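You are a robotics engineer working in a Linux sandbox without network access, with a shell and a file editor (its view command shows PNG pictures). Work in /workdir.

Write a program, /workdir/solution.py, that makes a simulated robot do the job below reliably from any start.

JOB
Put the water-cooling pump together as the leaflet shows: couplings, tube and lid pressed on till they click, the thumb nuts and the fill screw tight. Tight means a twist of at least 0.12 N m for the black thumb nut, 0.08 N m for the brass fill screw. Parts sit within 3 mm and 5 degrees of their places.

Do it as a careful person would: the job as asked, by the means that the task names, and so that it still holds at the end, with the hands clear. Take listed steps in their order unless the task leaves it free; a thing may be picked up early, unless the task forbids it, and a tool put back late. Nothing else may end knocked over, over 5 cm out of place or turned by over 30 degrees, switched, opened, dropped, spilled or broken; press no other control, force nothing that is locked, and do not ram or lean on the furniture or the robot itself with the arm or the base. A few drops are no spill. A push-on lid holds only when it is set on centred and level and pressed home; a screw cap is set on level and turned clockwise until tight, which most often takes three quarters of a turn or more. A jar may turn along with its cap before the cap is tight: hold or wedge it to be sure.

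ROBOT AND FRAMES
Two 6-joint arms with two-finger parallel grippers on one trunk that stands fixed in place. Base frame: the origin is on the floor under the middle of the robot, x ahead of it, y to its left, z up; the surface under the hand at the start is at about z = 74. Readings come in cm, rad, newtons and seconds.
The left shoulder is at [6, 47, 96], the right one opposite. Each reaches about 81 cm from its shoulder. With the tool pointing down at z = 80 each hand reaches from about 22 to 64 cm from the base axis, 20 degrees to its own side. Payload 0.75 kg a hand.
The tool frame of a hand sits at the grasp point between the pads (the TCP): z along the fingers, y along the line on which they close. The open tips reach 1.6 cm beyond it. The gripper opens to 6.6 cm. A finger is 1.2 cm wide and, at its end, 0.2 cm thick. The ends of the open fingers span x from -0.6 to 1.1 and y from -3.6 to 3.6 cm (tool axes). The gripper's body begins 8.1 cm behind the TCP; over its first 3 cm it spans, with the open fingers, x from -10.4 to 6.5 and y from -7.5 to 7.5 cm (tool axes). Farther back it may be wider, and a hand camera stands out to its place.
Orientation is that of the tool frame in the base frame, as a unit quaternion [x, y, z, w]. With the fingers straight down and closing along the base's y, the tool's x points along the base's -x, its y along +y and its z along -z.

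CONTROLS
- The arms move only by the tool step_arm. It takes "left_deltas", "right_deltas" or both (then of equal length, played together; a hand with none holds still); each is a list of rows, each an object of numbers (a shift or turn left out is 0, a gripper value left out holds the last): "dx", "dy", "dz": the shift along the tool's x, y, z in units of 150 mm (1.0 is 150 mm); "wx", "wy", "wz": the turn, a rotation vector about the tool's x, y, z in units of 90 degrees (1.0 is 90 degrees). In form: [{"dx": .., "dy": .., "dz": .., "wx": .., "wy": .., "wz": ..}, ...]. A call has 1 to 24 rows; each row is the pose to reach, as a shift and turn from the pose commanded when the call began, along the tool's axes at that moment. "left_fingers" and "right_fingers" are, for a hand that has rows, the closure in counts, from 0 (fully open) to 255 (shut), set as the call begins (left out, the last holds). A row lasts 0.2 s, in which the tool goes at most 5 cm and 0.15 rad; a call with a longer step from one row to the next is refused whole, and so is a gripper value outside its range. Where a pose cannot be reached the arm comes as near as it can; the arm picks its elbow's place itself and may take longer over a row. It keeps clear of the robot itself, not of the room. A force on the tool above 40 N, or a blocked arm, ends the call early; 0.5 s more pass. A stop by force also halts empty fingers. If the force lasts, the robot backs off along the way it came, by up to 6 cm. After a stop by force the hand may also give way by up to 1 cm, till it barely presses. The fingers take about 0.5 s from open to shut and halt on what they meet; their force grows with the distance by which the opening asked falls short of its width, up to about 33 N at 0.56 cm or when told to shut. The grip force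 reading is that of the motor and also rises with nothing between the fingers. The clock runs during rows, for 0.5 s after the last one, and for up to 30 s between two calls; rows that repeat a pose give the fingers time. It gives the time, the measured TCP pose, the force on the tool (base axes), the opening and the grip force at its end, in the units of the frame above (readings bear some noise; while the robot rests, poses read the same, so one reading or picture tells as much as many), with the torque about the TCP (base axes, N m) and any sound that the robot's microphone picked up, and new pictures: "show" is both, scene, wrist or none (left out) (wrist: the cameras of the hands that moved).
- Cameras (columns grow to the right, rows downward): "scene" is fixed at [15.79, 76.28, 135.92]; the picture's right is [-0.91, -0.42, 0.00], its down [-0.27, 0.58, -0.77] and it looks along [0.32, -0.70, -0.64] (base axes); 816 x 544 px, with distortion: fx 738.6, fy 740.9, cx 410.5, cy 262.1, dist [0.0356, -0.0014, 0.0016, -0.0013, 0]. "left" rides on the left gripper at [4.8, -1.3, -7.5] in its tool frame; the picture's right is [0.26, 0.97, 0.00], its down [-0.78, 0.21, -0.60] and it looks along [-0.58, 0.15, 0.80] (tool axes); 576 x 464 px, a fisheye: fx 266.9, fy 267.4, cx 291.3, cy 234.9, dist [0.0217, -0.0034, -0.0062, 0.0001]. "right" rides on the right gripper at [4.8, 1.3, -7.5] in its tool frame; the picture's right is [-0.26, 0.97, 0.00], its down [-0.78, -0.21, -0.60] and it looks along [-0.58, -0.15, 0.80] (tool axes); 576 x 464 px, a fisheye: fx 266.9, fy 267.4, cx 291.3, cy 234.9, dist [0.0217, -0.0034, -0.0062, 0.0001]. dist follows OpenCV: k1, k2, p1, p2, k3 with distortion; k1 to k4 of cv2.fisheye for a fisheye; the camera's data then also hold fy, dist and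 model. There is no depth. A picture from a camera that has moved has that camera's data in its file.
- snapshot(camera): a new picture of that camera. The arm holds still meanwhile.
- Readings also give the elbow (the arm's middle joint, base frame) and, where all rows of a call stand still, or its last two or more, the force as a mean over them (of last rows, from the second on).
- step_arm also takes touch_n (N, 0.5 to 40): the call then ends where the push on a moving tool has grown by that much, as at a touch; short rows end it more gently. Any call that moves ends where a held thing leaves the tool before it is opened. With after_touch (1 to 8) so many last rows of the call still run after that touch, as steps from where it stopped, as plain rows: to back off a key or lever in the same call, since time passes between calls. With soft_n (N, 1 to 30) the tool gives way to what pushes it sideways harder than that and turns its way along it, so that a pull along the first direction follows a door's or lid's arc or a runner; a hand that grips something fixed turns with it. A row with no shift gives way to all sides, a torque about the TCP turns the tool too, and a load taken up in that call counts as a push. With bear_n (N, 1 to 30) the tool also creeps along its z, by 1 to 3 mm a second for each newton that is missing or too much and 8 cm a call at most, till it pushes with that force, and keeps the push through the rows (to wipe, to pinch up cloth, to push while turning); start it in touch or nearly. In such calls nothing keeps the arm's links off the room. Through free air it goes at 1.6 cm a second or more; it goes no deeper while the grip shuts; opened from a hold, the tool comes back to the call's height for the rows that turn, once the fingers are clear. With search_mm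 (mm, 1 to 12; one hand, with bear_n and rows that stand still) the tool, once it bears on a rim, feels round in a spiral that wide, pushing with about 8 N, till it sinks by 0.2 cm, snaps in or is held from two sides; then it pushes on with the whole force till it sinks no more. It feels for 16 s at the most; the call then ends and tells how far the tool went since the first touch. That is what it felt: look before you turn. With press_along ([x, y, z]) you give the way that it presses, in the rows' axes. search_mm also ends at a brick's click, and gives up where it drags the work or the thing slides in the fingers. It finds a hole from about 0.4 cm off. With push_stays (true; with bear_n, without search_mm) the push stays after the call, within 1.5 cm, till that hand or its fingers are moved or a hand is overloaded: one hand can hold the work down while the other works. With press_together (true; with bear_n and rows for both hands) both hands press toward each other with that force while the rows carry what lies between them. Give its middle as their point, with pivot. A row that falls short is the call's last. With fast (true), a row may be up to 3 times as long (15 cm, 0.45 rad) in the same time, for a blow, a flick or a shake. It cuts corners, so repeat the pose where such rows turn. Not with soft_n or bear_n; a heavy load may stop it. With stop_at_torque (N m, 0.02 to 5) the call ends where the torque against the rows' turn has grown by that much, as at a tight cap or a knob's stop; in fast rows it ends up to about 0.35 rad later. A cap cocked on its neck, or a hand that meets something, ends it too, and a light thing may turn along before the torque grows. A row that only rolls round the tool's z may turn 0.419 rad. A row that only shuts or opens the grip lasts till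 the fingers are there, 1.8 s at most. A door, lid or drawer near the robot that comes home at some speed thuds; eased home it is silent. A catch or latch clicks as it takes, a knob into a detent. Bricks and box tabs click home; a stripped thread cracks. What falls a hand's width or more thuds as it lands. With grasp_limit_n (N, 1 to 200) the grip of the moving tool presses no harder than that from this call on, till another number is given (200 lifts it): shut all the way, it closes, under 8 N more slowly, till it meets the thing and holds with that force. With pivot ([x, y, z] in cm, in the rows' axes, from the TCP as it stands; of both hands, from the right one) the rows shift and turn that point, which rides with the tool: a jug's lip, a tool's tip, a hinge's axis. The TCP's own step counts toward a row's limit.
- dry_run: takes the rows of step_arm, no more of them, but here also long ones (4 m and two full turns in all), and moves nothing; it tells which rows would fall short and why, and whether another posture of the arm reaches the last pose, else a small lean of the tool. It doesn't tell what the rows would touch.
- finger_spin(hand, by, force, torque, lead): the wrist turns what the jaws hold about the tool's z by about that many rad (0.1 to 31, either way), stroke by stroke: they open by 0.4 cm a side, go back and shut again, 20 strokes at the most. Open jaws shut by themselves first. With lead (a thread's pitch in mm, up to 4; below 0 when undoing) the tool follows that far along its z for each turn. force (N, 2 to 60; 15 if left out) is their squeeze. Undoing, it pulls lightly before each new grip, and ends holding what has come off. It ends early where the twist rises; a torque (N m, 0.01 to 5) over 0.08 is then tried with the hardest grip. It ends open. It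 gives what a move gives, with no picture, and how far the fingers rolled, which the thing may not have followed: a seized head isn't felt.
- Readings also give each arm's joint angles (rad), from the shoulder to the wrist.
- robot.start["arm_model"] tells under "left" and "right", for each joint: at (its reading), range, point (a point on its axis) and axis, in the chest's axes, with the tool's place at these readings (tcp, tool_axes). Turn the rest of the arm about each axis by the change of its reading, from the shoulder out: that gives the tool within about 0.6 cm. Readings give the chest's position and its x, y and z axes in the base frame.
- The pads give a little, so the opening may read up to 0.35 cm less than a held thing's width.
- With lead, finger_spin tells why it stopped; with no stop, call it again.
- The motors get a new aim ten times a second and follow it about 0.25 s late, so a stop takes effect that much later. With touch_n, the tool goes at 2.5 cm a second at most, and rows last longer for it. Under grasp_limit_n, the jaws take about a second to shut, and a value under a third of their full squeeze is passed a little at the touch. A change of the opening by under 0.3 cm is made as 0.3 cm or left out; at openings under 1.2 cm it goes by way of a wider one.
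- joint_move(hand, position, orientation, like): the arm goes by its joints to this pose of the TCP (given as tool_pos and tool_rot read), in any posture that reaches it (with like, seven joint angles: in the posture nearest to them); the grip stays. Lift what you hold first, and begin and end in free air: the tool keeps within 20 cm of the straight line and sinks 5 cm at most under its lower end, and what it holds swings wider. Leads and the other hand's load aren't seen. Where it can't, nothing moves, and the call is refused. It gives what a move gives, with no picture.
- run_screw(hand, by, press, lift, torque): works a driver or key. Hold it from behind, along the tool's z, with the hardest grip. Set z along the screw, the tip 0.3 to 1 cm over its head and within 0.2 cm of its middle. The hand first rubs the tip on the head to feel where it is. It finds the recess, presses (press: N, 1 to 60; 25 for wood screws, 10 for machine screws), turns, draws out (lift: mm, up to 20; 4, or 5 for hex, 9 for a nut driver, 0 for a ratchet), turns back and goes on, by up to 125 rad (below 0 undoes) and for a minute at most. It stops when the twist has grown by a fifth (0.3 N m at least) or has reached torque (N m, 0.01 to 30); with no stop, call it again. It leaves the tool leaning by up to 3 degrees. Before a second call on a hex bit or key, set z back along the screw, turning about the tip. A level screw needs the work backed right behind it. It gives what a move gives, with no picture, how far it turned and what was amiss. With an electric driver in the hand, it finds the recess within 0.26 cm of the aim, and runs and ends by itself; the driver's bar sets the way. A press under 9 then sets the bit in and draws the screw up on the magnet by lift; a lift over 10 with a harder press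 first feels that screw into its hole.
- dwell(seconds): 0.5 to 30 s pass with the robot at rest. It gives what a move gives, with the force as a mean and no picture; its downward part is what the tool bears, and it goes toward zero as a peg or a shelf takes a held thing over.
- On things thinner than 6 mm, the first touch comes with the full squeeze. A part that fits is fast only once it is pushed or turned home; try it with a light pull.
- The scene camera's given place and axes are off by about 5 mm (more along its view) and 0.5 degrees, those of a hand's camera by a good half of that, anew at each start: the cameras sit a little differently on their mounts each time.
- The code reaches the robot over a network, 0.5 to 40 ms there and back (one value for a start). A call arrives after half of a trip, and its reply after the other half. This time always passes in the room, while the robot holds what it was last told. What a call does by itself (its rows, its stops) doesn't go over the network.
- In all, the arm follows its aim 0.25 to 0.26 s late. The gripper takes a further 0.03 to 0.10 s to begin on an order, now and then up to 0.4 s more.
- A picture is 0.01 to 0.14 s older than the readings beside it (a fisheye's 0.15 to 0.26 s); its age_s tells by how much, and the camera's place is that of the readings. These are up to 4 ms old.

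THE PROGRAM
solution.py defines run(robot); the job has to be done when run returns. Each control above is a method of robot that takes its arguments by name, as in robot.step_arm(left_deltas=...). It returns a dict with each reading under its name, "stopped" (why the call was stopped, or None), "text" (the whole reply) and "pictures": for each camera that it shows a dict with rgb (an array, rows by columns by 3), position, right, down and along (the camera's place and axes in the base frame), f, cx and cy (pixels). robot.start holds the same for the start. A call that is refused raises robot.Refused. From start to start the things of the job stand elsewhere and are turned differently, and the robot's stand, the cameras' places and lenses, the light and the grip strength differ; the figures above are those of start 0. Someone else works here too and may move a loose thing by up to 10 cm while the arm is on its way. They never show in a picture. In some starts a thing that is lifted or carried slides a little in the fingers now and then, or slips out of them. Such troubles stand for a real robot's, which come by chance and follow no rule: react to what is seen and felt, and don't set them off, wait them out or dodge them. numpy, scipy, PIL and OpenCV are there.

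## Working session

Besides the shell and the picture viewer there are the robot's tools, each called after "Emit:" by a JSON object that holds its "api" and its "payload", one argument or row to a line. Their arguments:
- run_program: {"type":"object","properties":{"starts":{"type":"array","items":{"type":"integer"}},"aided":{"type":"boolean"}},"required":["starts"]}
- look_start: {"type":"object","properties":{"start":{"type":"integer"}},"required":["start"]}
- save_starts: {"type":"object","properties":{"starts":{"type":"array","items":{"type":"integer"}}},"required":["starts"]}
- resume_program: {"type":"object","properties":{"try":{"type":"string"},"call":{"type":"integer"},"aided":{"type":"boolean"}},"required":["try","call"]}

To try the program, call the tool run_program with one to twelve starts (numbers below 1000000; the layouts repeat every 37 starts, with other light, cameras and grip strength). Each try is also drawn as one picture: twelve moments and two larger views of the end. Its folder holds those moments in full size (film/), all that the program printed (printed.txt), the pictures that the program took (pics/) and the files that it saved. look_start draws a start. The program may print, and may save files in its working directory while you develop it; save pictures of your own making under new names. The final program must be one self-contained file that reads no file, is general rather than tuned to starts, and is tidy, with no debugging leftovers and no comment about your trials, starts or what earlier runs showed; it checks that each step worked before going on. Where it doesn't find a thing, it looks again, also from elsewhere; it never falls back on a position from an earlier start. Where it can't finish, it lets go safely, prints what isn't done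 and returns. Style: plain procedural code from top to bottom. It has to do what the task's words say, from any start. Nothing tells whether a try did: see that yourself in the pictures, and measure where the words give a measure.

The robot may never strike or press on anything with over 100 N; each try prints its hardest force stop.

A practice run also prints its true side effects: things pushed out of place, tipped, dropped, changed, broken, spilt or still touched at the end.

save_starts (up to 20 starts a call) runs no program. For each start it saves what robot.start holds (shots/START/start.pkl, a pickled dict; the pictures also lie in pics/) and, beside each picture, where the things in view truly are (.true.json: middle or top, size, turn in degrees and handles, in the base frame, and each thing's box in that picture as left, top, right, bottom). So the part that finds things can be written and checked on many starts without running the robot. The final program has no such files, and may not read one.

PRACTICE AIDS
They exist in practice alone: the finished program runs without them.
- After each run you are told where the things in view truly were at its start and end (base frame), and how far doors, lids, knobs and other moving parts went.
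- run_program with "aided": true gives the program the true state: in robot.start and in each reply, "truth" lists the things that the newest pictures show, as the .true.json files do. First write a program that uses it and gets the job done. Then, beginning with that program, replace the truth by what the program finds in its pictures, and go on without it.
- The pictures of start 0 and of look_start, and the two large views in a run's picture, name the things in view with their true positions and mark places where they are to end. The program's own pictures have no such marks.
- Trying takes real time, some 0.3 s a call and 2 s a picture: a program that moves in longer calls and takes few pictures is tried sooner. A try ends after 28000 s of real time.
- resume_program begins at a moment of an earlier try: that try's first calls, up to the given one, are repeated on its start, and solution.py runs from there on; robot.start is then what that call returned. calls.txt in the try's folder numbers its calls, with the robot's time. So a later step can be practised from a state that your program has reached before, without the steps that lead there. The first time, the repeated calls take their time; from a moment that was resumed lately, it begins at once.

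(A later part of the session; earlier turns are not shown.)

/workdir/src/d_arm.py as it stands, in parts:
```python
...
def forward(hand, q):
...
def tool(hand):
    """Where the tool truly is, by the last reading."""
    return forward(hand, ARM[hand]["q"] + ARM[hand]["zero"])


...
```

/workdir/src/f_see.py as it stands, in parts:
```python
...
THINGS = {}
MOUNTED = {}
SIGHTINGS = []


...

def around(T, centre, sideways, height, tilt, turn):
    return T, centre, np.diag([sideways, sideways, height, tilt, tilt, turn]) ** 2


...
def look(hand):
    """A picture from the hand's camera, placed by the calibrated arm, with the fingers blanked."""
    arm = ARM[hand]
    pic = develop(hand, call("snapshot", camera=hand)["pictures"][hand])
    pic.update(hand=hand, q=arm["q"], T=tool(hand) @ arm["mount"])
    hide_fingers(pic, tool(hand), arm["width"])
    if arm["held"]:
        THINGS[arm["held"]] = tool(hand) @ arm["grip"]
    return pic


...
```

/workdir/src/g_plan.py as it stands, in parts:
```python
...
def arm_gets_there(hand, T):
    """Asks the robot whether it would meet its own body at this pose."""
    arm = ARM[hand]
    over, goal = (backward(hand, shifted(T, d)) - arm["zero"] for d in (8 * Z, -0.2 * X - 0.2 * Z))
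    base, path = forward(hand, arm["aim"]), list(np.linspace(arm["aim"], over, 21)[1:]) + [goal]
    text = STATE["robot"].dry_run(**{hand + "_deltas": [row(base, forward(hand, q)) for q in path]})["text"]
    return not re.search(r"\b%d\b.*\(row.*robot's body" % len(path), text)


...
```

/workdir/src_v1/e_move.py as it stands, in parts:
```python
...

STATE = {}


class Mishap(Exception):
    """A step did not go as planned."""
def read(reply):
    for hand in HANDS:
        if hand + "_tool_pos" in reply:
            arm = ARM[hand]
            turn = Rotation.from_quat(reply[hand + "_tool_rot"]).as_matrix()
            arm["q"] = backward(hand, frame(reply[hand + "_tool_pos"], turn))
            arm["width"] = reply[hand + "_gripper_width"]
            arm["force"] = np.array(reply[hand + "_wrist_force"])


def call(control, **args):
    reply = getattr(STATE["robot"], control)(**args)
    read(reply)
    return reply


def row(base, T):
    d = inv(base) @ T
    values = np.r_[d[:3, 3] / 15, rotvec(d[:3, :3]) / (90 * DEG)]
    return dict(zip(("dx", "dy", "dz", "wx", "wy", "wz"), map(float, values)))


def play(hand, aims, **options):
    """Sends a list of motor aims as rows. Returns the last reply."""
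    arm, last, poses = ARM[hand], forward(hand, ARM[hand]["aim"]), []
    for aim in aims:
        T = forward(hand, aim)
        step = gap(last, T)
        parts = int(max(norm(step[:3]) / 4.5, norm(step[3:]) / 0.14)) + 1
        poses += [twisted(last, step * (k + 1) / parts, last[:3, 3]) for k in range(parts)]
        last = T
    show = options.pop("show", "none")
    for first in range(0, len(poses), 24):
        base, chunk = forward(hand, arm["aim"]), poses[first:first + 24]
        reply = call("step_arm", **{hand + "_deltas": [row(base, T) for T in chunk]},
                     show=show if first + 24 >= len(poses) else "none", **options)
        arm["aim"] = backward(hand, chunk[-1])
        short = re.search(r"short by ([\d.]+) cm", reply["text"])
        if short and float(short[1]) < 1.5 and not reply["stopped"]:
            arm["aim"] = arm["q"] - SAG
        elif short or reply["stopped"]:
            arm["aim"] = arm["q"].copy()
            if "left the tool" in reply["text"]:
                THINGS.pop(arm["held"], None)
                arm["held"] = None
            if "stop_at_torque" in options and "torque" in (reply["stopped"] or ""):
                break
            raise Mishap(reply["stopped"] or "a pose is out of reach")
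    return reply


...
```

```bash
cd /workdir && cat ex.py dv.py solution.py pl.py sv.py an36.py
```

```text
from dv import *
import os
PICS=[];N=[0];TRUTH={}
_call=call
def call(control,**a):
    r=_call(control,**a);N[0]+=1;STATE['t']=r.get('t',STATE.get('t'));STATE['r']=r
    if r.get('truth'): TRUTH['now']=r['truth']
    extra=[l for l in r['text'].split('\n') if l and not l.startswith(('t:','left_','right_','chest','left joints','right joints','truth','stops so far'))]
    if control!='snapshot' and (extra or r['stopped']): print('   >',N[0],control,[x[:130] for x in extra] or r['stopped'])
    return r
import dv;dv.call=call
KIND={'pump body':'body','orange impeller':'impeller','red seal ring':'ring','white pump top':'top','blue strainer':'strainer','black thumb nut':'nut','chrome hose coupling':'coupling','clear reservoir tube':'tube','black reservoir lid':'lid','brass fill screw':'screw','fitting holder':'fitting holder','seal holder':'seal holder'}
def from_truth(L):
    out={}
    for t in L:
        k=KIND.get(t['name'])
        if not k: continue
        n=k
        if k in('nut','coupling'): n=f"{k} {1+sum(kind(x)==k for x in out)}"
        if t['tilt']<45: T=frame(t['centre'][:2]+[75.33 if k=='ring' else 74],spin(t['yaw']*DEG))
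        else:
            R=align(Z,way((t['yaw']+(-90 if k=='tube' else 0))*DEG));T=frame(t['centre']-R@bounds(SHAPES[k])[0],R)
        out[n]=T
    return out
def rel(kinds):
    L=TRUTH['now'];b=[t for t in L if t['name']=='pump body']
    if b: TRUTH['b']=b[0]
    B=truth_pose(TRUTH['b'])
    for t in L:
        if KIND.get(t['name']) in kinds:
            p=at(inv(B),t['centre'])
            if norm(p[:2])<10: print('   truth',t['name'],p[:2],np.array(t['foot_top_z'])-74,'tilt',t['tilt'],'size',t['size'],'dyaw',t['yaw']-TRUTH['b']['yaw'],'body',TRUTH['b']['centre'],TRUTH['b']['yaw'])
def keep(pic,names,label,crop=300):
    im=draw(pic,[(shape_of(n),THINGS[n]) for n in names],z=1.5,crop=None)
    im=im[:480,110:750].copy();cv2.putText(im,label,(5,15),0,.5,(0,255,255),1)
    cv2.imwrite(f'k{len(PICS):02d}.jpg',im);PICS.append(label)
def checkpoint(name):
    print('CHECKPOINT',name,N[0],STATE['t'])
    os.makedirs('/workdir/ck',exist_ok=True)
    pickle.dump((ARM,THINGS,MOUNTED,SIGHTINGS,N,TRUTH),open(f"/workdir/ck/{STATE['t']:.1f}_{forward('left',ARM['left']['q'])[0,3]:.2f}.pkl",'wb'))
def begin(robot):
    STATE['robot']=robot;STATE['t']=robot.start['t']
    if robot.start['t']>0:
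        f=min(glob.glob('/workdir/ck/*.pkl'),key=lambda f:np.abs(np.array(os.path.basename(f)[:-4].split('_'),float)-[robot.start['t'],robot.start['left_tool_pos'][0]])@[1,10]);print(f)
        for a,b in zip((ARM,THINGS,MOUNTED,SIGHTINGS,N,TRUTH),pickle.load(open(f,'rb'))):
            a.clear();a.update(b) if isinstance(a,dict) else a.extend(b)
        return False
    for h in HANDS: read_arm_model(robot.start,h)
    read(robot.start)
    for h in HANDS:
        ARM[h]['aim']=ARM[h]['q']-SAG;s,M=find_mount(h,robot.start['pictures'][h]);ARM[h]['mount']=ARM[h]['seen mount']=M;print(h,'mount',s)
    THINGS.update(from_truth(robot.start['truth']));TRUTH['now']=robot.start['truth'];TRUTH['b']=[t for t in TRUTH['now'] if 'body' in t['name']][0]
    return True
def calibrate(h):
    c=THINGS['body'][:3,3];pics=[];move(other(h),frame((28,-45 if h=='left' else 45,102),pointing(0)))
    for yaw,pitch,z in((0,0,94),(70,0,91),(-70,0,91),(-30,25,92),(30,25,92),(0,-15,91)):
        a=radial(h,c)+yaw*DEG
        for back in np.arange(0,30,2.):
            T=frame(np.r_[(c-way(a)*(3+pitch*.25)-way(radial(h,c))*back)[:2],z],pointing(a,pitch*DEG))
            if joints_for(h,T,.08) is not None: break
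        move(h,T);pics.append(look(h))
    for it in range(2):
        S=[s for s in SIGHTINGS if s[0]!=h]
        for pic in pics:
            pic['T']=forward(h,pic['q']+ARM[h]['zero'])@ARM[h]['mount']
            for n in('body','top','fitting holder','seal holder','impeller','lid'):
                if n not in THINGS or not is_free(pic,project(pic,middle(n))[None])[0]: continue
                T,s,k,cov=refit(pic,n,THINGS[n],(2,1,.06,.08),45 if it==0 else 9)
                if s>.6 and k>25: S.append(sighting(pic,n,T,cov))
        THINGS.update(adjust(S,THINGS,[x for x in HANDS if any(s[0]==x for s in S)]));print(len(S),'zero',ARM[h]['zero']/DEG)
    SIGHTINGS[:]=S
def closure(w): return int(np.clip((6.6-w)/6.6*255*.99,0,255))
def grip(h,w,**o):
    return play(h,[ARM[h]['aim']]*3,**{h+'_fingers':closure(w) if w else 255},**o)
def settle(h,T,tol=.06,tries=4,pace=1.):
    for i in range(tries):
        move(h,T,pace);e=gap(T,tool(h))
        if norm(e[:2])<tol and abs(e[2])<2*tol: break
    return i+1,e[:3]*10
def travel(h,T,z=None):
    z=z or max(87,T[2,3]);T0=tool(h)
    if T0[2,3]<z-.5: move(h,shifted(T0,(z-T0[2,3])*Z),2)
    move(h,shifted(T,(z-T[2,3])*Z))
    if T[2,3]<z-.1: move(h,T,2)
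def pick(h,n,tip,yaw,w,force,xoff=0.,local=(0,0),side=0):
    a=ARM[h]
    def goal(): R=pointing(yaw);return frame(at(THINGS[n],(*local,tip+1.6))-R[:,0]*xoff+R[:,1]*side,R)
    top=bounds(shape_of(n))[0][2]*2
    travel(h,shifted(goal(),(top-tip+2.5)*Z));grip(h,w)
    pic=look(h);T,s,k,_=refit(pic,n,THINGS[n],(.8,.05,.01,.1),25)
    if s<.55:
        C=[v for m,v in from_truth(TRUTH['now']).items() if kind(m)==kind(n)];THINGS[n]=min(C,key=lambda v:norm(v[:3,3]-THINGS[n][:3,3]));print('MOVED',n,THINGS[n][:3,3])
        travel(h,shifted(goal(),(top-tip+2.5)*Z));pic=look(h);T,s,k,_=refit(pic,n,THINGS[n],(.8,.05,.01,.1),30);assert s>.55
    print(n,'before grasp',round(s,2),k,gap(THINGS[n],T));THINGS[n]=T;keep(pic,[n],'pre '+n)
    print(' settle',settle(h,shifted(goal(),(top-tip+.4)*Z),.1,2),settle(h,goal(),.1,4))
    G=inv(tool(h))@THINGS[n];r=grip(h,0,grasp_limit_n=force);print(' width',a['width'],r[h+'_finger_force'],'grip',G[:3,3])
    G[1,3]-=at(G,(*local,0))[1]+side;a['held'],a['grip']=n,G
    move(h,shifted(tool(h),4*Z),1.5);inhand(h,look(h))
def inhand(h,pic):
    a=ARM[h];n=a['held'];T,s,k,_=refit(pic,n,THINGS[n],(.15,.05,.03,.03),6)
    d=inv(tool(h))@T;print(' in hand',round(s,2),k,d[:3,3],'d',gap(a['grip'],d),'w',a['width'])
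    if s>.5: a['grip']=d;THINGS[n]=T
    keep(pic,[n,'body'],'held '+n);assert a['width']>.2 and s>.3
def seat_tool(h,seat,yaw):
    a=ARM[h];B=THINGS['body'];G=a['grip']
    if a['held']=='top': R=B[:3,:3]@G[:3,:3].T
    else: R=pointing(yaw);R=align(R@G[:3,2],Z)@R
    return frame(at(B,seat)-R@G[:3,3],R)
def hover(h,seat,yaw,above):
    travel(h,shifted(seat_tool(h,seat,yaw),(above+1.2)*Z),max(88,seat_tool(h,seat,yaw)[2,3]+above+2));pic=look(h)
    T,s,k,_=refit(pic,'body',THINGS['body'],(.4,.1,.006,.03),9);print(' pump',round(s,2),k,gap(THINGS['body'],T))
    if s>.5: THINGS['body']=T
    inhand(h,pic)
def where(h): return at(inv(THINGS['body']),(tool(h)@ARM[h]['grip'])[:3,3])
def lower(h,seat,yaw,zs,off=(0,0,0)):
    print(' settle',settle(h,shifted(seat_tool(h,seat,yaw),zs[0]*Z+off)))
    for z in zs[1:]:
        move(h,shifted(seat_tool(h,seat,yaw),z*Z+off),.4,free=False);print('  aim',z,'at',where(h)-seat,'F',ARM[h]['force'],'w',ARM[h]['width'])
def let_go(h,w,up=4):
    a=ARM[h];n=a['held'];THINGS[n]=tool(h)@a['grip'];play(h,[a['q']-SAG]);grip(h,w);a['held']=None
    move(h,shifted(tool(h),up*Z),1);pic=look(h);keep(pic,[n,'body'],'let go '+n);rel([kind(n)]);return pic
def mount(n,seat): MOUNTED[n]=np.array(seat,float);THINGS.pop(n)
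def near_yaw(h,p,yaws): return min(yaws,key=lambda y:abs(wrap(y-radial(h,p))))
def aim_at(h,seat,yaw,above,tol=.06,tries=4):
    for i in range(tries):
        settle(h,shifted(seat_tool(h,seat,yaw),above*Z),tol,3);pic=look(h);a=ARM[h];n=a['held']
        T,s,k,_=refit(pic,'body',THINGS['body'],(.3,.03,.003,.02),6)
        if s>.5: THINGS['body']=T
        T2,s2,k2,_=refit(pic,n,THINGS[n],(.15,.03,.02,.03),4)
        if s2>.5: a['grip']=inv(tool(h))@T2;THINGS[n]=T2
        e=where(h)-seat;print('  aim_at',round(s,2),k,round(s2,2),k2,'off',e)
        if norm(e[:2])<tol: break
    keep(pic,[n,'body'],'aim '+n)
def down(h,d,pace=.5,**o):
    r=move(h,shifted(tool(h),-d*Z),pace,**o);return r
def still(h,n=3,**o):
    a=ARM[h];r=call('step_arm',**{h+'_deltas':[{}]*n},**o);a['aim']=a['q'].copy();return r
def roll(h,to,rate=.41,hold=0,**o):
    a=ARM[h];by=to-a['aim'][5];k=int(abs(by)/rate)+1
    r=call('step_arm',**{h+'_deltas':[{'wz':float(by*min(i+1,k)/k/(np.pi/2))} for i in range(k+hold)]},**o)
    a['aim']=a['aim']+np.r_[0,0,0,0,0,by]
    if r['stopped']: a['aim']=a['q'].copy()
    return r
def snap(): call('snapshot',camera='scene')
def force_ck(robot,prefix,n):
    STATE['robot']=robot;STATE['t']=robot.start['t']
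    for a,b in zip((ARM,THINGS,MOUNTED,SIGHTINGS,N,TRUTH),pickle.load(open(glob.glob(f'/workdir/ck/{prefix}*')[0],'rb'))):
        a.clear();a.update(b) if isinstance(a,dict) else a.extend(b)
    read(robot.start);N[0]=n
    for h in HANDS: ARM[h]['aim']=ARM[h]['q']-SAG
def tnut(k='nut'):
    L=TRUTH['now'];b=[t for t in L if t['name']=='pump body']
    if b: TRUTH['b']=b[0]
    b=TRUTH['b'];t=min([t for t in L if KIND.get(t['name'])==k],key=lambda t:norm(np.array(t['centre'][:2])-tool('left')[:2,3]+[1,.4]))
    return t['yaw']-b['yaw'],b['yaw'],t['foot_top_z'][0]
import dv as _dv
LOG=[]
def note(*a): print(f"{N[0]:4d}",*[round(float(x),2) if isinstance(x,(float,np.floating)) else x for x in a])
def show(pic,*names):
    names=[n for n in names if n in THINGS];keep(pic,names,' '.join(names)+f' {N[0]}')
_dv.note=note;_dv.show=show
_call2=call
def call(control,**a):
    r=_call2(control,**a);return r
_play=_dv.play
def play(h,aims,**o):
    r=_play(h,aims,**o);LOG.append((h,ARM[h]['q'].copy(),ARM[h]['aim'].copy(),r[h+'_wrist_force'],r[h+'_moment'],ARM[h]['held']));return r
_dv.play=play
settle=_dv.settle;travel=_dv.travel
def dump(): pickle.dump(LOG,open('log.pkl','wb'))
def renumber():
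    pass
def fix_truth():
    import dv
    g=getattr(dv,'_gauge',np.zeros(3))
def refind(n):
    C=[v for m,v in from_truth(TRUTH['now']).items() if kind(m)==kind(n)]
    C=[v for v in C if all(norm(v[:2,3]-T[:2,3])>2 for m,T in THINGS.items() if kind(m)==kind(n))]
    h=STATE['busy'];THINGS[n]=min(C,key=lambda v:norm(v[:3,3]-tool(h)[:3,3]));print('REFOUND',n,THINGS[n][:3,3])
def tbring(n):
    for i in range(4):
        try: return bring(n)
        except Mishap as e:
            print('MISHAP',e)
            if n not in THINGS: refind(n)
def rough_mat(L=()):
    c=THINGS['fitting holder'][:3,3] if 'fitting holder' in THINGS else np.array([40,-18])
    p=np.array([T[:3,3] for T in THINGS.values()]);x,y=CELLS[...,0],CELLS[...,1]
    STATE['mat']=np.min([x-(p[:,0].min()-3),y-(c[1]-17),c[1]+58-y,80-x],0).astype(np.float32)
    OBSTACLES.clear();lf=[t for t in L if t['name']=='leaflet']
    a=(lf[0]['yaw']+90)*DEG if lf else 0;foot=np.r_[lf[0]['centre'][:2],74]-9.65*way(a) if lf else np.array([max(p[:,0].max()+3,c[0]+26),c[1]+18,74])
    OBSTACLES['leaflet']=(LEAFLET,frame(foot,spin(a)@nod(30*DEG)))
def leave(h,n,w,up):
    release(h,w,up);pic=look(h);P=THINGS[n];T,s,k,_=refit(pic,n,frame(at(THINGS['body'],SEATS[n]),align(P[:3,2],Z)@P[:3,:3]),(.3,.2,.06,.02));THINGS[n]=T
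    note('left',n,s,k,at(inv(THINGS['body']),T[:3,3])-SEATS[n],T[:3,2]);show(pic,n,'body');rel([kind(n)]);mount(n,SEATS[n]);checkpoint(n)
_agt=_dv.arm_gets_there
def arm_gets_there(h,T): N[0]+=1;return _agt(h,T)
_dv.arm_gets_there=arm_gets_there
def resume(robot,n):
    begin(robot);N[0]=n;rough_mat()
RAW=[]
_look=_dv.look
def look(h):
    pic=_look(h);a=ARM[h]
    RAW.append(dict(n=N[0],hand=h,shot=STATE['r']['pictures'][h],T=pic['T'],q=a['q'].copy(),tool=tool(h),w=a['width'],held=a['held'],things={k:v.copy() for k,v in THINGS.items()},mounted=dict(MOUNTED),truth=STATE['r'].get('truth')))
    pickle.dump(RAW[-1],open(f'raw{N[0]:04d}.pkl','wb'));RAW.clear()
    return pic
_dv.look=look
def raw(run,n):
    d=pickle.load(open(f'/workdir/runs/{run}/raw{n:04d}.pkl','rb'));pic=develop(d['hand'],d['shot']);pic.update(T=d['T'],hand=d['hand'],q=d['q']);hide_fingers(pic,d['tool'],d['w'])
    THINGS.clear();THINGS.update(d['things']);MOUNTED.clear();MOUNTED.update(d['mounted']);return pic,d
def cameras():
    d=pickle.load(open('/workdir/shots/7/start.pkl','rb'));keep_=[(ARM[h]['q'],ARM[h]['width']) for h in HANDS];read(d)
    for h in HANDS: find_mount(h,d['pictures'][h])
    for h,(q,w) in zip(HANDS,keep_): ARM[h]['q'],ARM[h]['width']=q,w
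import glob,pickle,sys,time
for f in sorted(glob.glob('/workdir/src/[a-y]_*.py')): exec(compile(open(f).read(),f,'exec'))
np.set_printoptions(suppress=True,precision=2,linewidth=200)
def draw(pic,items,z=2,gamma=.7,crop=None):
    im=(255*(pic['rgb'][...,::-1]/255.)**gamma).astype(np.uint8)
    im=cv2.resize(im,None,fx=z,fy=z,interpolation=cv2.INTER_CUBIC)
    allp=[]
    for k,(sh,T) in enumerate(items):
        e=edges(pic,sh,T,[it for j,it in enumerate(items) if j!=k])
        for u in e['pixels']: cv2.circle(im,tuple(((u+.5)*z-.5).round().astype(int)),1 if z>2 else 0,(255,0,255) if k==0 else (0,255,255),-1)
        allp.append(e['pixels'])
    if crop:
        c=allp[0].mean(0) if len(allp[0]) else np.array([288,200]);im=cv2.getRectSubPix(im,(int(crop*z),int(crop*z)),tuple(map(float,c*z)))
    return im
def sheet(ims,n,name='v/a.png'):
    ims=list(ims)
    while len(ims)%n: ims.append(ims[0]*0)
    cv2.imwrite(name,np.vstack([np.hstack(ims[i:i+n]) for i in range(0,len(ims),n)]))
def tool_of(r,h): return frame(r[h+'_tool_pos'],Rotation.from_quat(r[h+'_tool_rot']).as_matrix())
def mount_of(pic,tool,w):
    cov=np.diag([.25,.25,.25,.005,.005,.005])**2
    T=slide(pic,finger_edges(w),tool,20)[1]
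    T,s,n,_=fit(pic,finger_edges(w),T,(tool,pic['T'][:3,3],cov),reaches=(8,4,2))
    return inv(T)@pic['T'],s
def load(run,tags=None):
    D=pickle.load(open(f'runs/{run}/log.pkl','rb'));M={};out=[]
    for h in ('left','right'):
        c=[mount_of(prepare(r['pictures'][h]),tool_of(r,h),6.6) for r in [D['start']]+[e['r'] for e in D['log'] if h in e['r'].get('pictures',{}) and e['r'].get(h+'_gripper_width',0)>6.5][:5]]
        M[h]=max(c,key=lambda x:x[1])[0]
    for e in D['log']:
        h=e['hand']
        if h in e['r'].get('pictures',{}) and (tags is None or any(t in (e['tag'] or '') for t in tags)):
            e['shot']=e['r']['pictures'][h];e['mount']=M[h];e['start']=D['start'];e['run']=run;out.append(e)
    return out
def pic_of(e):
    pic=develop(e['hand'],e['shot']);hide_fingers(pic,pic['T']@inv(e['mount']),e['r'][e['hand']+'_gripper_width']);return pic
def bundle(model,P,keys,items,iters=4,intr=False,minscore=.55):
    # items: dict(e,T,cov,[others],[centre])
    groups=sorted({(i['e']['run'],i['e']['hand']) for i in items}) if intr else []
    I={g:np.zeros(3) for g in groups};nk=len(keys);N=nk+3*len(groups)+1
    for it in range(iters):
        A=np.eye(N)*10;A[nk:-1,nk:-1]*=.002;bb=np.zeros(N);sc=[];rs=[];sh=model(P)
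        for i in items:
            pic=pic_of(i['e']);g=(i['e']['run'],i['e']['hand'])
            if intr: pic['f']+=I[g][0];pic['fy']+=I[g][0];pic['cx']+=I[g][1];pic['cy']+=I[g][2]
            ot=i.get('others',())
            if 'prior' not in i:
                i['prior']=(i['T'],i['T'][:3,3],i['cov']);i['T']=slide(pic,sh,i['T'],i.get('reach',30),ot)[1]
            T,s,n,_=fit(pic,sh,i['T'],i['prior'],ot,reaches=(7,4,2) if it<2 else (3,2));i['T']=T;i['score']=s;sc.append(s)
            if s<minscore*(.6 if it<2 else 1): continue
            eye=pic['T'][:3,3];step=3*norm(T[:3,3]-eye)/pic['f'];le=at(inv(T),eye)
            e=edges(pic,sh,T,ot);L0=outline(sh,le,step)[0];idx=np.abs(e['local'][:,None]-L0).sum(2).argmin(1)
            u,off,wt=measure(pic,e,T,4 if it<2 else 2);pts=at(T,e['local'])
            slope=np.stack([((project(pic,pts+.01*a)-u)*e['normal']).sum(1)/.01 for a in(X,Y,Z)],1)
            Jp=np.zeros((len(u),N))
            for j,k in enumerate(keys):
                L1=outline(model({**P,k:P[k]+1e-6}),le,step)[0]
                if len(L1)==len(L0): Jp[:,j]=(((L1-L0)[idx]@T[:3,:3].T)*slope).sum(1)/1e-6
            Jp[np.abs(Jp)>500]=0
            if intr:
                j=nk+3*groups.index(g);Jp[:,j]=((u-[pic['cx'],pic['cy']])*e['normal']).sum(1)/pic['f'];Jp[:,j+1:j+3]=e['normal']
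            Jp[:,-1]=np.sign(e['step'][:,0])*(e['gloss']==0)*(1 if intr else 0)
            Jm=np.c_[slope,np.cross(pts-T[:3,3],slope),Jp];wt=wt/(1+(off/(2 if it<2 else .8))**2)**2;rs.append(np.sqrt((wt*off**2).sum()/wt.sum()))
            wt*=min(1,60/wt.sum())/.36
            H=(Jm.T*wt)@Jm;gg=(Jm.T*wt)@off;S=np.linalg.inv(i['cov']);H[:6,:6]+=S;gg[:6]+=S@gap(T,i['prior'][0])
            K=H[6:,:6]@np.linalg.inv(H[:6,:6]);A+=H[6:,6:]-K@H[:6,6:];bb+=gg[6:]-K@gg[:6]
        dp=np.linalg.solve(A,bb)
        for k,v in zip(keys,dp):P[k]=round(float(P[k]+v),3)
        for j,g in enumerate(groups): I[g]+=dp[nk+3*j:nk+3*j+3]
        if it in(0,iters-2,iters-1): print(P,np.round([np.mean(sc),np.min(sc),np.mean(rs),dp[-1]],2),len(rs))
    if intr: print(I)
    return P
RUNS=[f'005_start{s}' for s in (0,2,7,27)]
def truth_pose(t): return frame(t['centre'][:2]+[74],rot(Z*t['yaw']*DEG))
import sys; sys.path.insert(0,'/workdir')
from ex import *
VIEWS=[(28,16,89,-30,-15),(30,24,100,0,5),(32,32,90,60,-10),(38,40,91,-20,10),(38,34,89,-120,-15),(46,34,93,-90,0),(50,26,89,-50,-15),(44,10,89,-150,-15),(40,10,92,0,15),(49,10,89,60,-15)]
def run(robot):
    STATE['robot']=robot
    for h in HANDS: read_arm_model(robot.start,h)
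    read(robot.start);out=[]
    for h in HANDS: ARM[h]['aim']=ARM[h]['q']-SAG
    for h,s in (('left',1),('right',-1)):
        move(other(h),home(other(h)),3.5,arc=True)
        for x,y,z,yaw,pitch in VIEWS:
            move(h,frame((x,s*y,z),pointing(s*yaw*DEG,pitch*DEG)),3.5,arc=True)
            r=call('snapshot',camera=h);out.append(dict(hand=h,shot=r['pictures'][h],q=ARM[h]['q'].copy(),w=ARM[h]['width'],truth=r['truth']))
    pickle.dump(dict(start=dict(robot.start),views=out),open('survey.pkl','wb'))
from ex import *
import st,sys,dv
def setup(s):
    d=pickle.load(open(f'shots/{s}/start.pkl','rb'));THINGS.clear();MOUNTED.clear()
    for h in HANDS: read_arm_model(d,h)
    L=st.things(s);THINGS.update(from_truth(L));rough_mat(L)
O=[]
def fake():
    dv.arm_gets_there=lambda h,T:True
    dv.note=lambda *a:None
    def take(n,plan): ARM[plan['hand']]['held']=n;STATE['plan']=plan
    def set_down(h,P):
        n=ARM[h]['held'];O.append((n[:3] if n!=STATE['cur'] else '')+'.'+h[0]+('^' if stance(P)>stance(THINGS[n]) else '')+('~' if STATE['plan']['skew'] else '')+('*' if STATE['plan']['hold'] is not MOVING[kind(n)] else ''));THINGS[n]=P;ARM[h]['held']=None
    def slide_pump(plan): O.append(f" {THINGS['body'][:2,3].round()}->{plan['place'][:2,3]}{plan['hand'][0]}{plan['pitch']} {gap(THINGS['body'],plan['place'])[5]/DEG:.0f}deg");THINGS['body']=plan['place']
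    dv.take,dv.set_down,dv.slide_pump=take,set_down,slide_pump
def sim(s,setup=setup):
    setup(s);t0=time.time();O.clear();STATE['cur']='';O.append(f"L{s} ")
    try: dv.place_pump(False)
    except Mishap as e: O.append(str(e))
    O.append(f" c{pump_cost(THINGS['body']):.1f} [{time.time()-t0:.0f}s]")
    for n in SEATS if pump_cost(THINGS['body'])<np.inf else ():
        O.append(' '+n[0]);STATE['cur']=n
        if n not in THINGS: O.append('?');continue
        try: h=dv.bring(n);O.append(h[0].upper());ARM[h]['held']=None;mount(n,SEATS[n])
        except Mishap as e: O.append('FAIL');THINGS.pop(n)
    print(''.join(O),f'{time.time()-t0:.0f}s',flush=True)
if __name__=='__main__':
    fake()
    for s in eval(sys.argv[1]): sim(s)
from ex import *
import dv
SV=[130,131,132,133,123,114,136,107,105,111,113,125]
def load_survey(s,run='037'):
    D=pickle.load(open(f'/workdir/runs/{run}_start{s}/survey.pkl','rb'));st=D['start']
    THINGS.clear();STATE.pop('mat',0);MOUNTED.clear();OBSTACLES.clear();SIGHTINGS.clear()
    for h in HANDS: read_arm_model(st,h)
    read(st);L=list(st['truth'])
    for v in D['views']:
        for t in v['truth']:
            if not any(o['name']==t['name'] and o['centre']==t['centre'] for o in L): L.append(t)
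    D['L']=L;D['truth']=from_truth(L)
    return D
def truth_calibrated(s):
    D=load_survey(s)
    for h in HANDS: sc,M=find_mount(h,D['start']['pictures'][h]);ARM[h]['mount']=ARM[h]['seen mount']=M
    THINGS.update(D['truth']);pics=[]
    for v in D['views']:
        h=v['hand'];pic=develop(v['hand'],v['shot']);T=forward(h,v['q']);pic.update(hand=h,q=v['q'],T=T@ARM[h]['mount']);hide_fingers(pic,T,v['w']);pics.append(pic)
    for it in range(3):
        S=[]
        for pic in pics:
            h=pic['hand'];pic['T']=forward(h,pic['q']+ARM[h]['zero'])@ARM[h]['mount']
            for n in('body','top','fitting holder','seal holder','impeller','lid'):
                if n not in THINGS or not is_free(pic,project(pic,middle(n))[None])[0] or norm(middle(n)-pic['T'][:3,3])>45: continue
                T,sc,k,cov=refit(pic,n,THINGS[n],(2,1,.06,.08),40 if it==0 else 6)
                if sc>.6 and k>25: S.append(sighting(pic,n,T,cov))
        THINGS.update(adjust(S,THINGS,HANDS))
    for pic in pics: h=pic['hand'];pic['T']=forward(h,pic['q']+ARM[h]['zero'])@ARM[h]['mount']
    return D,pics,S
CAL=pickle.load(open('/workdir/svcal.pkl','rb')) if os.path.exists('/workdir/svcal.pkl') else {}
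def gauge(s,D):
    A=np.array([D['truth'][n][:2,3] for n in ('body','top','fitting holder','seal holder','impeller','lid')]);B=np.array([CAL[s]['things'][n][:2,3] for n in ('body','top','fitting holder','seal holder','impeller','lid')])
    a,b=A-A.mean(0),B-B.mean(0);th=np.arctan2((a[:,0]*b[:,1]-a[:,1]*b[:,0]).sum(),(a*b).sum());R=spin(th)
    return frame(np.r_[B.mean(0),0]-R@np.r_[A.mean(0),0],R)
def cal_pics(s):
    D=load_survey(s);pics=[];G=gauge(s,D)
    for h in HANDS: ARM[h].update(zero=CAL[s]['zero'][h],mount=CAL[s]['mount'][h])
    THINGS.update({n:G@T for n,T in D['truth'].items()})
    for v,T in zip(D['views'],CAL[s]['T']):
        pic=develop(v['hand'],v['shot']);pic.update(hand=v['hand'],q=v['q'],T=T);hide_fingers(pic,T@inv(ARM[v['hand']]['mount']),v['w']);pics.append(pic)
    return D,pics
def fresh_pics(s,run='037'):
    D=load_survey(s,run);pics=[]
    for h in HANDS: sc,M=find_mount(h,D['start']['pictures'][h]);ARM[h]['mount']=ARM[h]['seen mount']=M
    for v in D['views']:
        h=v['hand'];pic=develop(h,v['shot']);T=forward(h,v['q']);pic.update(hand=h,q=v['q'],T=T@ARM[h]['mount']);hide_fingers(pic,T,v['w']);pics.append(pic)
    return D,pics
def compare(D):
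    K=[n for n in LANDMARKS if n in THINGS];A=np.array([D['truth'][n][:2,3] for n in K]);B=np.array([THINGS[n][:2,3] for n in K])
    a,b=A-A.mean(0),B-B.mean(0);th=np.arctan2((a[:,0]*b[:,1]-a[:,1]*b[:,0]).sum(),(a*b).sum());R=spin(th)
    G=frame(np.r_[B.mean(0),0]-R@np.r_[A.mean(0),0],R);out=[];worst=0
    for n,T in D['truth'].items():
        T=G@T;C=[m for m in THINGS if kind(m)==kind(n)]
        if not C: out.append(n+' MISSING');continue
        m=min(C,key=lambda m:norm(middle(m)-middle(n,T)));d=norm(middle(m)-middle(n,T));ax=0 if kind(n) in OBLONG else 2;an=angle_between(T[:3,ax],THINGS[m][:3,ax])/DEG
        if d>.5 or an>8: out.append(f'{n} {d:.1f}cm {an:.0f}deg')
        else: worst=max(worst,d)
    lf=[t for t in D['L'] if t['name']=='leaflet']
    if lf and 'leaflet' in OBSTACLES:
        y=(lf[0]['yaw']+90)*DEG;T=G@frame(np.r_[lf[0]['centre'][:2],74]-9.65*way(y),spin(y)@nod(30*DEG));out.append('leaflet '+str(gap(T,OBSTACLES['leaflet'][1])[[0,1,5]]))
    return round(worst,2),out
from sv import *
verbose=len(sys.argv)>1
if not verbose: dv.note=lambda *a:None
for s in eval(sys.argv[1]) if verbose else SV:
    D,pics=fresh_pics(s);t0=time.time();dv.calibrate(pics);t1=time.time();map_table(pics)
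    t2=time.time();inventory(pics);print(s,missing(),compare(D),np.round([t1-t0,t2-t1,time.time()-t2]),flush=True)
```

```bash
cd /workdir && (python3 an36.py > an36.txt 2>&1 &) ; ls runs | tail -30; cat runs/036*/printed.txt | tail -60 | cut -c1-220
```

```text
019_start7
020_start7
021_start7
022_start7
023_start7
024_start7
025_start7
026_start7
027_start7
028_start7
029_start7
030_start7
031_start7
032_start7
033_start7
034_start7
035_start7
036_start7
037_start105
037_start107
037_start111
037_start113
037_start114
037_start123
037_start125
037_start130
037_start131
037_start132
037_start133
037_start136
/workdir/ck/803.8_29.10.pkl
 544 (138.0, [90.5, 92.5], 0, (89.0, [29.4, 7.1, 77.4]))
 546 0 2.84 [-0.06, 0.12, 0.17] [-1.5  0.1  2.1] 2.08 (170.0, [90.4, 92.4], 0, (89.0, [29.4, 7.1, 77.4]))
 550 miss 0.2
 553 1 2.83 [0.04, 0.11, 0.15] [ 1.6 -3.7  1. ] 2.03 (-156.0, [90.3, 92.4], 1, (89.0, [29.4, 7.1, 77.4]))
 557 miss 0.25
 561 2 2.84 [-0.13, 0.03, 0.16] [-2.   4.8  0.3] 2.0 (-121.0, [90.3, 92.3], 1, (89.0, [29.4, 7.1, 77.4]))
 564 miss 0.07
 568 3 2.84 [0.01, 0.06, 0.14] [-1.  -1.4 -0.4] 2.03 (-87.0, [90.1, 92.1], 0, (89.0, [29.4, 7.1, 77.4]))
 571 miss 0.09
 575 4 2.84 [-0.08, 0.03, 0.17] [-1.7  2.   0.8] 2.03 (-53.0, [89.9, 91.9], 0, (89.0, [29.4, 7.1, 77.4]))
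 578 miss 0.03
   > 580 step_arm ['stopped in row 18 (left hand): the torque grew by the amount asked; the commanded pose is now the measured one']
 581 5 -0.79 [0.13, 0.07, -0.19] [ 1.9 -3.4 -0.6] 2.05 (-168.0, [89.9, 91.9], 0, (89.0, [29.4, 7.1, 77.4]))
CHECKPOINT tight 581 905.1
   > 583 step_arm ['stopped in row 5 (left hand): the torque grew by the amount asked; the commanded pose is now the measured one']
 584 0 -0.7 [0.17, 0.01, -0.06] [ 1.8 -3.2  0.4] 2.05 (-169.0, [89.8, 91.8], 0, (89.0, [29.4, 7.1, 77.4]))
   > 586 step_arm ['stopped in row 9 (left hand): the torque grew by the amount asked; the commanded pose is now the measured one']
 587 1 -0.49 [0.11, 0.1, -0.07] [ 1.8 -4.1  1.2] 2.0 (-169.0, [89.8, 91.8], 0, (89.0, [29.4, 7.1, 77.4]))
   > 589 step_arm ['stopped in row 4 (left hand): the torque grew by the amount asked; the commanded pose is now the measured one']
 590 2 -0.44 [0.06, -0.05, -0.17] [ 2.3 -2.9  0.5] 2.03 (-169.0, [89.8, 91.8], 0, (89.0, [29.4, 7.1, 77.4]))
```

View /workdir/start0/pics/000_scene.png

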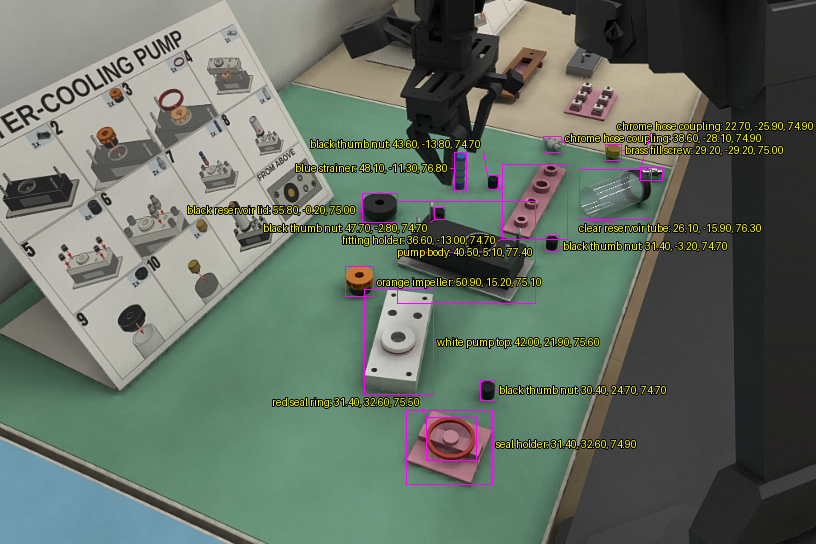

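```bash
cd /workdir && df -h . | tail -1; du -sh runs; ls runs/035_start7 runs/035_start7/pics | head -60; tail -5 runs/035_start7/calls.txt | cut -c1-250; cat an36.txt; for r in 026 031 032 034 035; do echo == $r; tail -22 runs/${r}_start7/printed.txt | cut -c1-170; done
```

```text
/dev/vda        252G  3.1G   79G   4% /
1.2G	runs
runs/035_start7:
calls.txt
film
film.png
k00.jpg
k01.jpg
k02.jpg
k03.jpg
k04.jpg
k05.jpg
k06.jpg
pics
printed.txt
raw0473.pkl
raw0484.pkl
raw0490.pkl
raw0496.pkl
raw0498.pkl
raw0507.pkl
raw0519.pkl
raw0527.pkl
raw0532.pkl
raw0536.pkl
raw0538.pkl
raw0540.pkl
raw0542.pkl
solution.py

runs/035_start7/pics:
531_left.json
531_left.png
533_left.json
533_left.png
544_left.json
544_left.png
551_right.json
551_right.png
557_right.json
557_right.png
559_right.json
559_right.png
568_right.json
568_right.png
581_left.json
581_left.png
589_left.json
589_left.png
594_left.json
594_left.png
598_left.json
598_left.png
600_left.json
600_left.png
603_left.json
603_left.png
605_left.json
605_left.png
538 800.6 s snapshot
539 802.2 s step_arm
540 802.2 s snapshot
541 803.8 s step_arm
542 803.8 s snapshot
130 [] (0.26, ['leaflet [ 0.19  0.37 -0.03]']) [14.  2. 19.]
131 [] (0.17, ['leaflet [ 0.58  0.28 -0.01]']) [13.  2. 16.]
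132 [] (0.26, ['leaflet [ 0.45 -1.05 -0.01]']) [14.  2. 14.]
== 026
 131 grip ring 0.88 126 [ 0.07  0.04 -0.12 -0.01  0.   -0.01] 0.39
 136 grip ring 0.88 126 [-0.01  0.02  0.02 -0.   -0.01  0.  ] 0.39
 136 pump 0.87 341 [-0.01  0.01  0.01 -0.    0.   -0.  ]
 140 grip ring 0.88 126 [ 0. -0. -0. -0.  0. -0.] 0.39
 140 pump 0.86 336 [ 0.    0.02  0.01  0.    0.   -0.  ]
 140 lined [0.04 0.01 1.05]
 144 left ring 0.93 147 [-0.08 -0.04  0.02] [0. 0. 1.]
   truth red seal ring [-1.8  -0.03] [4.  4.4] tilt 0 size [4.9, 4.8, 0.4] dyaw -71.0 body [29.4, 7.1, 77.4] 89.0
CHECKPOINT ring 144 253.4
 144 bring top left [46.07 29.82 76.1 ]
 148 check top 0.9 342 [-0.11  0.03  0.18 -0.   -0.   -0.  ]
 152 took top 0.07 5.56
 154 grip top 0.75 417 [-0.02  0.02 -0.01  0.   -0.   -0.  ] 5.56
 159 grip top 0.76 417 [-0.01 -0.01 -0.01  0.    0.   -0.  ] 5.56
 159 pump 1.0 46 [-0.02  0.    0.   -0.    0.   -0.01]
 163 grip top 0.74 417 [ 0.  0.  0.  0. -0.  0.] 5.56
 163 pump 1.0 51 [ 0.11  0.05 -0.    0.   -0.    0.01]
 163 lined [-0.07 -0.01  3.11]
 164 at [-0.15  0.05 -0.18]
 168 left top 0.81 311 [-0.08  0.05 -0.04] [0. 0. 1.]
   truth white pump top [0.1 0. ] [4.  7.2] tilt 0 size [14.0, 5.6, 3.2] dyaw 0.0 body [29.4, 7.1, 77.4] 89.0
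CHECKPOINT top 168 289.7
== 031
   truth chrome hose coupling [ 2.93 -1.55] [5.8 9.4] tilt 2 size [1.8, 1.8, 3.5] dyaw -60.0 body [29.4, 7.1, 77.4] 89.0
 259 5 [-0.09  0.03  0.4 ] [-0.08 -0.08  0.09] [-3.2  3.8 13.9] [0.05, -0.05, 0.06] 0.96
   truth chrome hose coupling [ 2.93 -1.55] [5.8 9.4] tilt 2 size [1.8, 1.8, 3.5] dyaw -60.0 body [29.4, 7.1, 77.4] 89.0
 261 8 [-0.06  0.04  0.37] [ 0.01 -0.01  0.08] [-2.7  5.2 14.5] [-0.14, 0.08, 0.0] 0.96
   truth chrome hose coupling [ 3.03 -1.55] [5.8 9.4] tilt 2 size [1.8, 1.8, 3.5] dyaw -59.0 body [29.4, 7.1, 77.4] 89.0
 263 11 [-0.07  0.02  0.32] [-0.08 -0.08  0.02] [ 2.9 -3.4 19. ] [0.22, 0.26, 0.0] 0.96
   truth chrome hose coupling [ 3.03 -1.55] [5.7 9.3] tilt 2 size [1.8, 1.8, 3.5] dyaw -59.0 body [29.4, 7.1, 77.4] 89.0
 265 14 [-0.07  0.04  0.28] [ 0.   -0.17  0.02] [ 2.2 -3.4 20.6] [0.19, 0.26, 0.07] 0.96
   truth chrome hose coupling [ 3.03 -1.55] [5.7 9.3] tilt 3 size [1.8, 1.8, 3.5] dyaw -59.0 body [29.4, 7.1, 77.4] 89.0
   > 267 step_arm ['heard: snap']
 267 17 [-0.08  0.08 -0.05] [ 0.01 -0.02  0.03] [ 2.5 -5.8 18.8] [0.22, 0.13, 0.07] 0.96
   truth chrome hose coupling [ 3.03 -1.55] [5.4 9. ] tilt 2 size [1.8, 1.8, 3.5] dyaw -59.0 body [29.4, 7.1, 77.4] 89.0
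 269 20 [-0.07  0.09 -0.05] [ 0.09 -0.11 -0.22] [ 4.4 -6.6 20.9] [0.12, 0.14, 0.02] 0.96
   truth chrome hose coupling [ 3.03 -1.55] [5.4 9. ] tilt 2 size [1.8, 1.8, 3.5] dyaw -59.0 body [29.4, 7.1, 77.4] 89.0
 271 24 [-0.08  0.09 -0.06] [ 0.09 -0.11 -0.22] [ 4.1 -6.9 26. ] [0.21, 0.19, 0.11] 0.96
   truth chrome hose coupling [ 3.03 -1.45] [5.4 9. ] tilt 2 size [1.8, 1.8, 3.5] dyaw -59.0 body [29.4, 7.1, 77.4] 89.0
 273 28 [-0.08  0.1  -0.07] [ 0.09 -0.11 -0.21] [-0.4 -2.8 25. ] [0.07, -0.01, 0.06] 0.96
   truth chrome hose coupling [ 2.93 -1.45] [5.4 8.9] tilt 2 size [1.8, 1.8, 3.5] dyaw -59.0 body [29.4, 7.1, 77.4] 89.0
 275 relaxed [-0.06  0.11 -0.05]
 279 left coupling 2 0.72 82 [-0.26 -0.03 -0.19] [-0.01  0.07  1.  ]
   truth chrome hose coupling [ 3.03 -1.45] [5.4 8.9] tilt 2 size [1.8, 1.8, 3.5] dyaw -59.0 body [29.4, 7.1, 77.4] 89.0
CHECKPOINT coupling 2 279 412.1
== 032
 325 left strainer 0.8 110 [-0.31  0.18  0.23] [0.03 0.04 1.  ]
   truth blue strainer [-1.9   0.07] [ 6.2 11.8] tilt 0 size [1.6, 1.6, 5.6] dyaw -119.0 body [29.4, 7.1, 77.4] 89.0
CHECKPOINT strainer 325 470.3
 326 relay tube right [ 24.89 -13.62  76.83] 35 0 [40.55  6.23 76.42]
 331 check tube 0.3 266 [-0.68  0.26  0.14  0.   -0.   -0.03]
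Traceback (most recent call last):
  File "solution.py", line 9, in run
    relay('tube');rel(['tube']);checkpoint('tube')
    ~~~~~^^^^^^^^
  File "/workdir/src/h_handle.py", line 229, in relay
    take(name, plan)
    ~~~~^^^^^^^^^^^^
  File "/workdir/src/h_handle.py", line 172, in take
    grasp_at(name, plan)
    ~~~~~~~~^^^^^^^^^^^^
  File "/workdir/src/h_handle.py", line 155, in grasp_at
    raise Mishap("the %s is not where it was" % name)
dv.Mishap: the tube is not where it was
== 034
 421 relay lid right [ 27.95 -28.74  76.66] 20 0 [43.  6. 74.]
 427 check lid 0.84 154 [-0.2   0.39  0.03  0.    0.    0.  ]
 430 took lid 0.08 4.65
 432 grip lid 0.82 135 [-0.05 -0.01  0.    0.   -0.01 -0.  ] 4.65
 437 grip lid 0.94 135 [-0.    0.    0.01 -0.    0.    0.  ] 4.65
 439 down lid [ 0.05  0.03  0.09  0.   -0.    0.  ]
 446 check lid 0.97 155 [ 0.07 -0.02  0.07 -0.   -0.   -0.05]
 447 bring lid left [43.37  5.76 76.67]
 453 check lid 0.79 154 [ 0.12  0.14  0.04  0.   -0.    0.04]
 456 took lid 0.11 4.76
 458 grip lid 0.82 135 [ 0.01  0.03 -0.08 -0.   -0.   -0.  ] 4.76
CHECKPOINT held 458 675.8
 463 grip lid 0.8 134 [ 0.  0.  0. -0.  0.  0.] 4.76
 463 pump 0.72 334 [-0.03  0.03 -0.01 -0.   -0.   -0.  ]
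 467 grip lid 0.79 134 [ 0. -0. -0.  0.  0.  0.] 4.76
 467 pump 0.76 312 [ 0.   -0.09 -0.01  0.    0.   -0.  ]
 467 lined [ 0.09 -0.08  1.25]
 471 grip lid 0.79 133 [-0. -0.  0. -0. -0.  0.] 4.76
 471 pump 0.77 308 [-0.03  0.13 -0.01 -0.   -0.    0.  ]
 471 lined [-0.04 -0.07  1.15]
   truth black reservoir lid [-1.8   0.07] [15.4 17.5] tilt 0 size [4.9, 4.9, 2.1] dyaw -225.0 body [29.4, 7.1, 77.4] 89.0
CHECKPOINT lined 471 693.6
== 035
 498 grip screw 0.99 50 [ 0.    0.01 -0.   -0.01 -0.   -0.  ] 2.08
 501 down screw [0.11 0.02 0.19 0.   0.   0.  ]
 507 check screw 0.89 63 [-0.04 -0.12 -0.01  0.   -0.    0.03]
 508 bring screw left [39.15  1.77 76.64]
 519 check screw 0.92 59 [ 0.2   0.12  0.07 -0.    0.   -0.07]
 525 took screw 0.12 2.08
 527 grip screw 0.97 50 [ 0.08  0.03 -0.12 -0.   -0.03 -0.  ] 2.08
CHECKPOINT held 527 783.2
 532 grip screw 0.88 52 [ 0.02 -0.01 -0.01  0.    0.01  0.  ] 2.08
 532 pump 0.73 399 [ 0.07 -0.14  0.    0.    0.   -0.  ]
 536 grip screw 0.95 50 [-0.    0.   -0.02  0.   -0.    0.  ] 2.08
 536 pump 0.75 388 [ 0.03  0.01  0.01 -0.   -0.   -0.  ]
 536 lined [ 0.02 -0.    1.01]
   truth brass fill screw [-1.8  -0.03] [16.6 18.6] tilt 2 size [2.2, 2.2, 2.0] dyaw 48.0 body [29.4, 7.1, 77.4] 89.0
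CHECKPOINT lined 536 799.1
 538 at [-0.04 -0.04  0.92] [ 2.  -5.1  3.8] -2.9
   truth brass fill screw [-1.8  -0.03] [16.5 18.5] tilt 0 size [2.2, 2.2, 2.0] dyaw 49.0 body [29.4, 7.1, 77.4] 89.0
 540 at [-0.05 -0.05  0.91] [ 0.5 -1.5  6. ] -2.9
   truth brass fill screw [-1.8  -0.03] [16.5 18.5] tilt 0 size [2.2, 2.2, 2.0] dyaw 49.0 body [29.4, 7.1, 77.4] 89.0
 542 at [-0.1  -0.1   0.85] [-1.7  4.1  8.5] -2.9
   truth brass fill screw [-1.8  -0.03] [16.5 18.5] tilt 0 size [2.2, 2.2, 2.0] dyaw 49.0 body [29.4, 7.1, 77.4] 89.0
CHECKPOINT in 542 803.8
```

```bash
cd /workdir && cat an36.txt && python3 - <<'EOF'
import re
p='src/e_move.py';s=open(p).read()
s=s.replace('''STATE = {}

''','''STATE = {"clicks": 0}

''',1)
s=s.replace('''            arm["force"] = np.array(reply[hand + "_wrist_force"])


def call(control, **args):
    reply = getattr(STATE["robot"], control)(**args)
    read(reply)
    return reply
''','''            arm["force"] = np.array(reply[hand + "_wrist_force"])
            if arm["held"]:
                THINGS[arm["held"]] = tool(hand) @ arm["grip"]


def call(control, **args):
    try:
        reply = getattr(STATE["robot"], control)(**args)
    except STATE["robot"].Refused as refusal:
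        raise Mishap("the robot refused a call: %s" % refusal) from None
    read(reply)
    STATE["clicks"] += bool(re.search(r"heard:.*(snap|click)", reply["text"]))
    return reply
''')
s=s.replace('''            if "left the tool" in reply["text"]:
                THINGS.pop(arm["held"], None)
                arm["held"] = None
            if "stop_at_torque" in options and "torque" in (reply["stopped"] or ""):
                break
''','')
open(p,'w').write(s)
p='src/f_see.py';s=open(p).read()
s=s.replace('''    if arm["held"]:
        THINGS[arm["held"]] = tool(hand) @ arm["grip"]
    return pic
''','''    return pic
''')
s=s.replace('''SIGHTINGS = []
''','''LAST_SEEN = {}
''')
s=s.replace('''def around(T''','''def forget(name):
    LAST_SEEN[name] = THINGS.pop(name)
    for arm in ARM.values():
        if arm["held"] == name:
            arm["held"] = None


def around(T''')
open(p,'w').write(s)
p='src/g_plan.py';s=open(p).read()
s=s.replace('''    text = STATE["robot"].dry_run(**{hand + "_deltas": [row(base, forward(hand, q)) for q in path]})["text"]''','''    text = call("dry_run", **{hand + "_deltas": [row(base, forward(hand, q)) for q in path]})["text"]''')
open(p,'w').write(s)
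EOF
grep -n "dry_run" -r runs/017*/printed.txt runs/017*/solution.py | head -5; head -c 1500 runs/017*/printed.txt
```

```text
130 [] (0.26, ['leaflet [ 0.19  0.37 -0.03]']) [14.  2. 19.]
131 [] (0.17, ['leaflet [ 0.58  0.28 -0.01]']) [13.  2. 16.]
132 [] (0.26, ['leaflet [ 0.45 -1.05 -0.01]']) [14.  2. 14.]
133 [] (0.18, ['leaflet [0.41 0.07 0.  ]']) [14.  2. 15.]
123 [] (0.2, ['coupling 2 0.1cm 89deg', 'leaflet [ 0.63  1.16 -0.01]']) [13.  2. 16.]
114 [] (0.17, ['leaflet [ 0.64  0.56 -0.  ]']) [13.  2. 14.]
runs/017_start2/solution.py:16:            r=robot.dry_run(left_deltas=rows);t=r['text']
left mount 1.0
right mount 0.9408545198509811
left hand would fall short: row 8, 9, 10, 11, 12, 13, 14, 15, 16, 17 (row 8: the arm would meet the robot's body; short by 0.9 cm and 0.0 rad; no clear posture reaches the last pose from here) dict_keys(['stopped', 'text', 'left hand would fall short', 'truth', 'pictures'])
y-3 z75.9:    22b   23b   23b   23b   23b   23b   19b
y-3 z80:    18b   22b   22b   22b   22b   22b   18b
y-3 z86:     0     0     0     0     0     0     0 
y20 z75.9:    22b   23b   24b   23b   23b   23b   19b
y20 z80:    18b   22b   22b   22b   22b   22b   19b
y20 z86:     0     0     0     0     0     0     0 
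y40 z75.9:    22b   23b   24b   23b   24b   23b   26b
y40 z80:    19b   22b   22b   22b   22b   22b   24b
y40 z86:    17b   20b   20b   15b   20b   20b   17b
```

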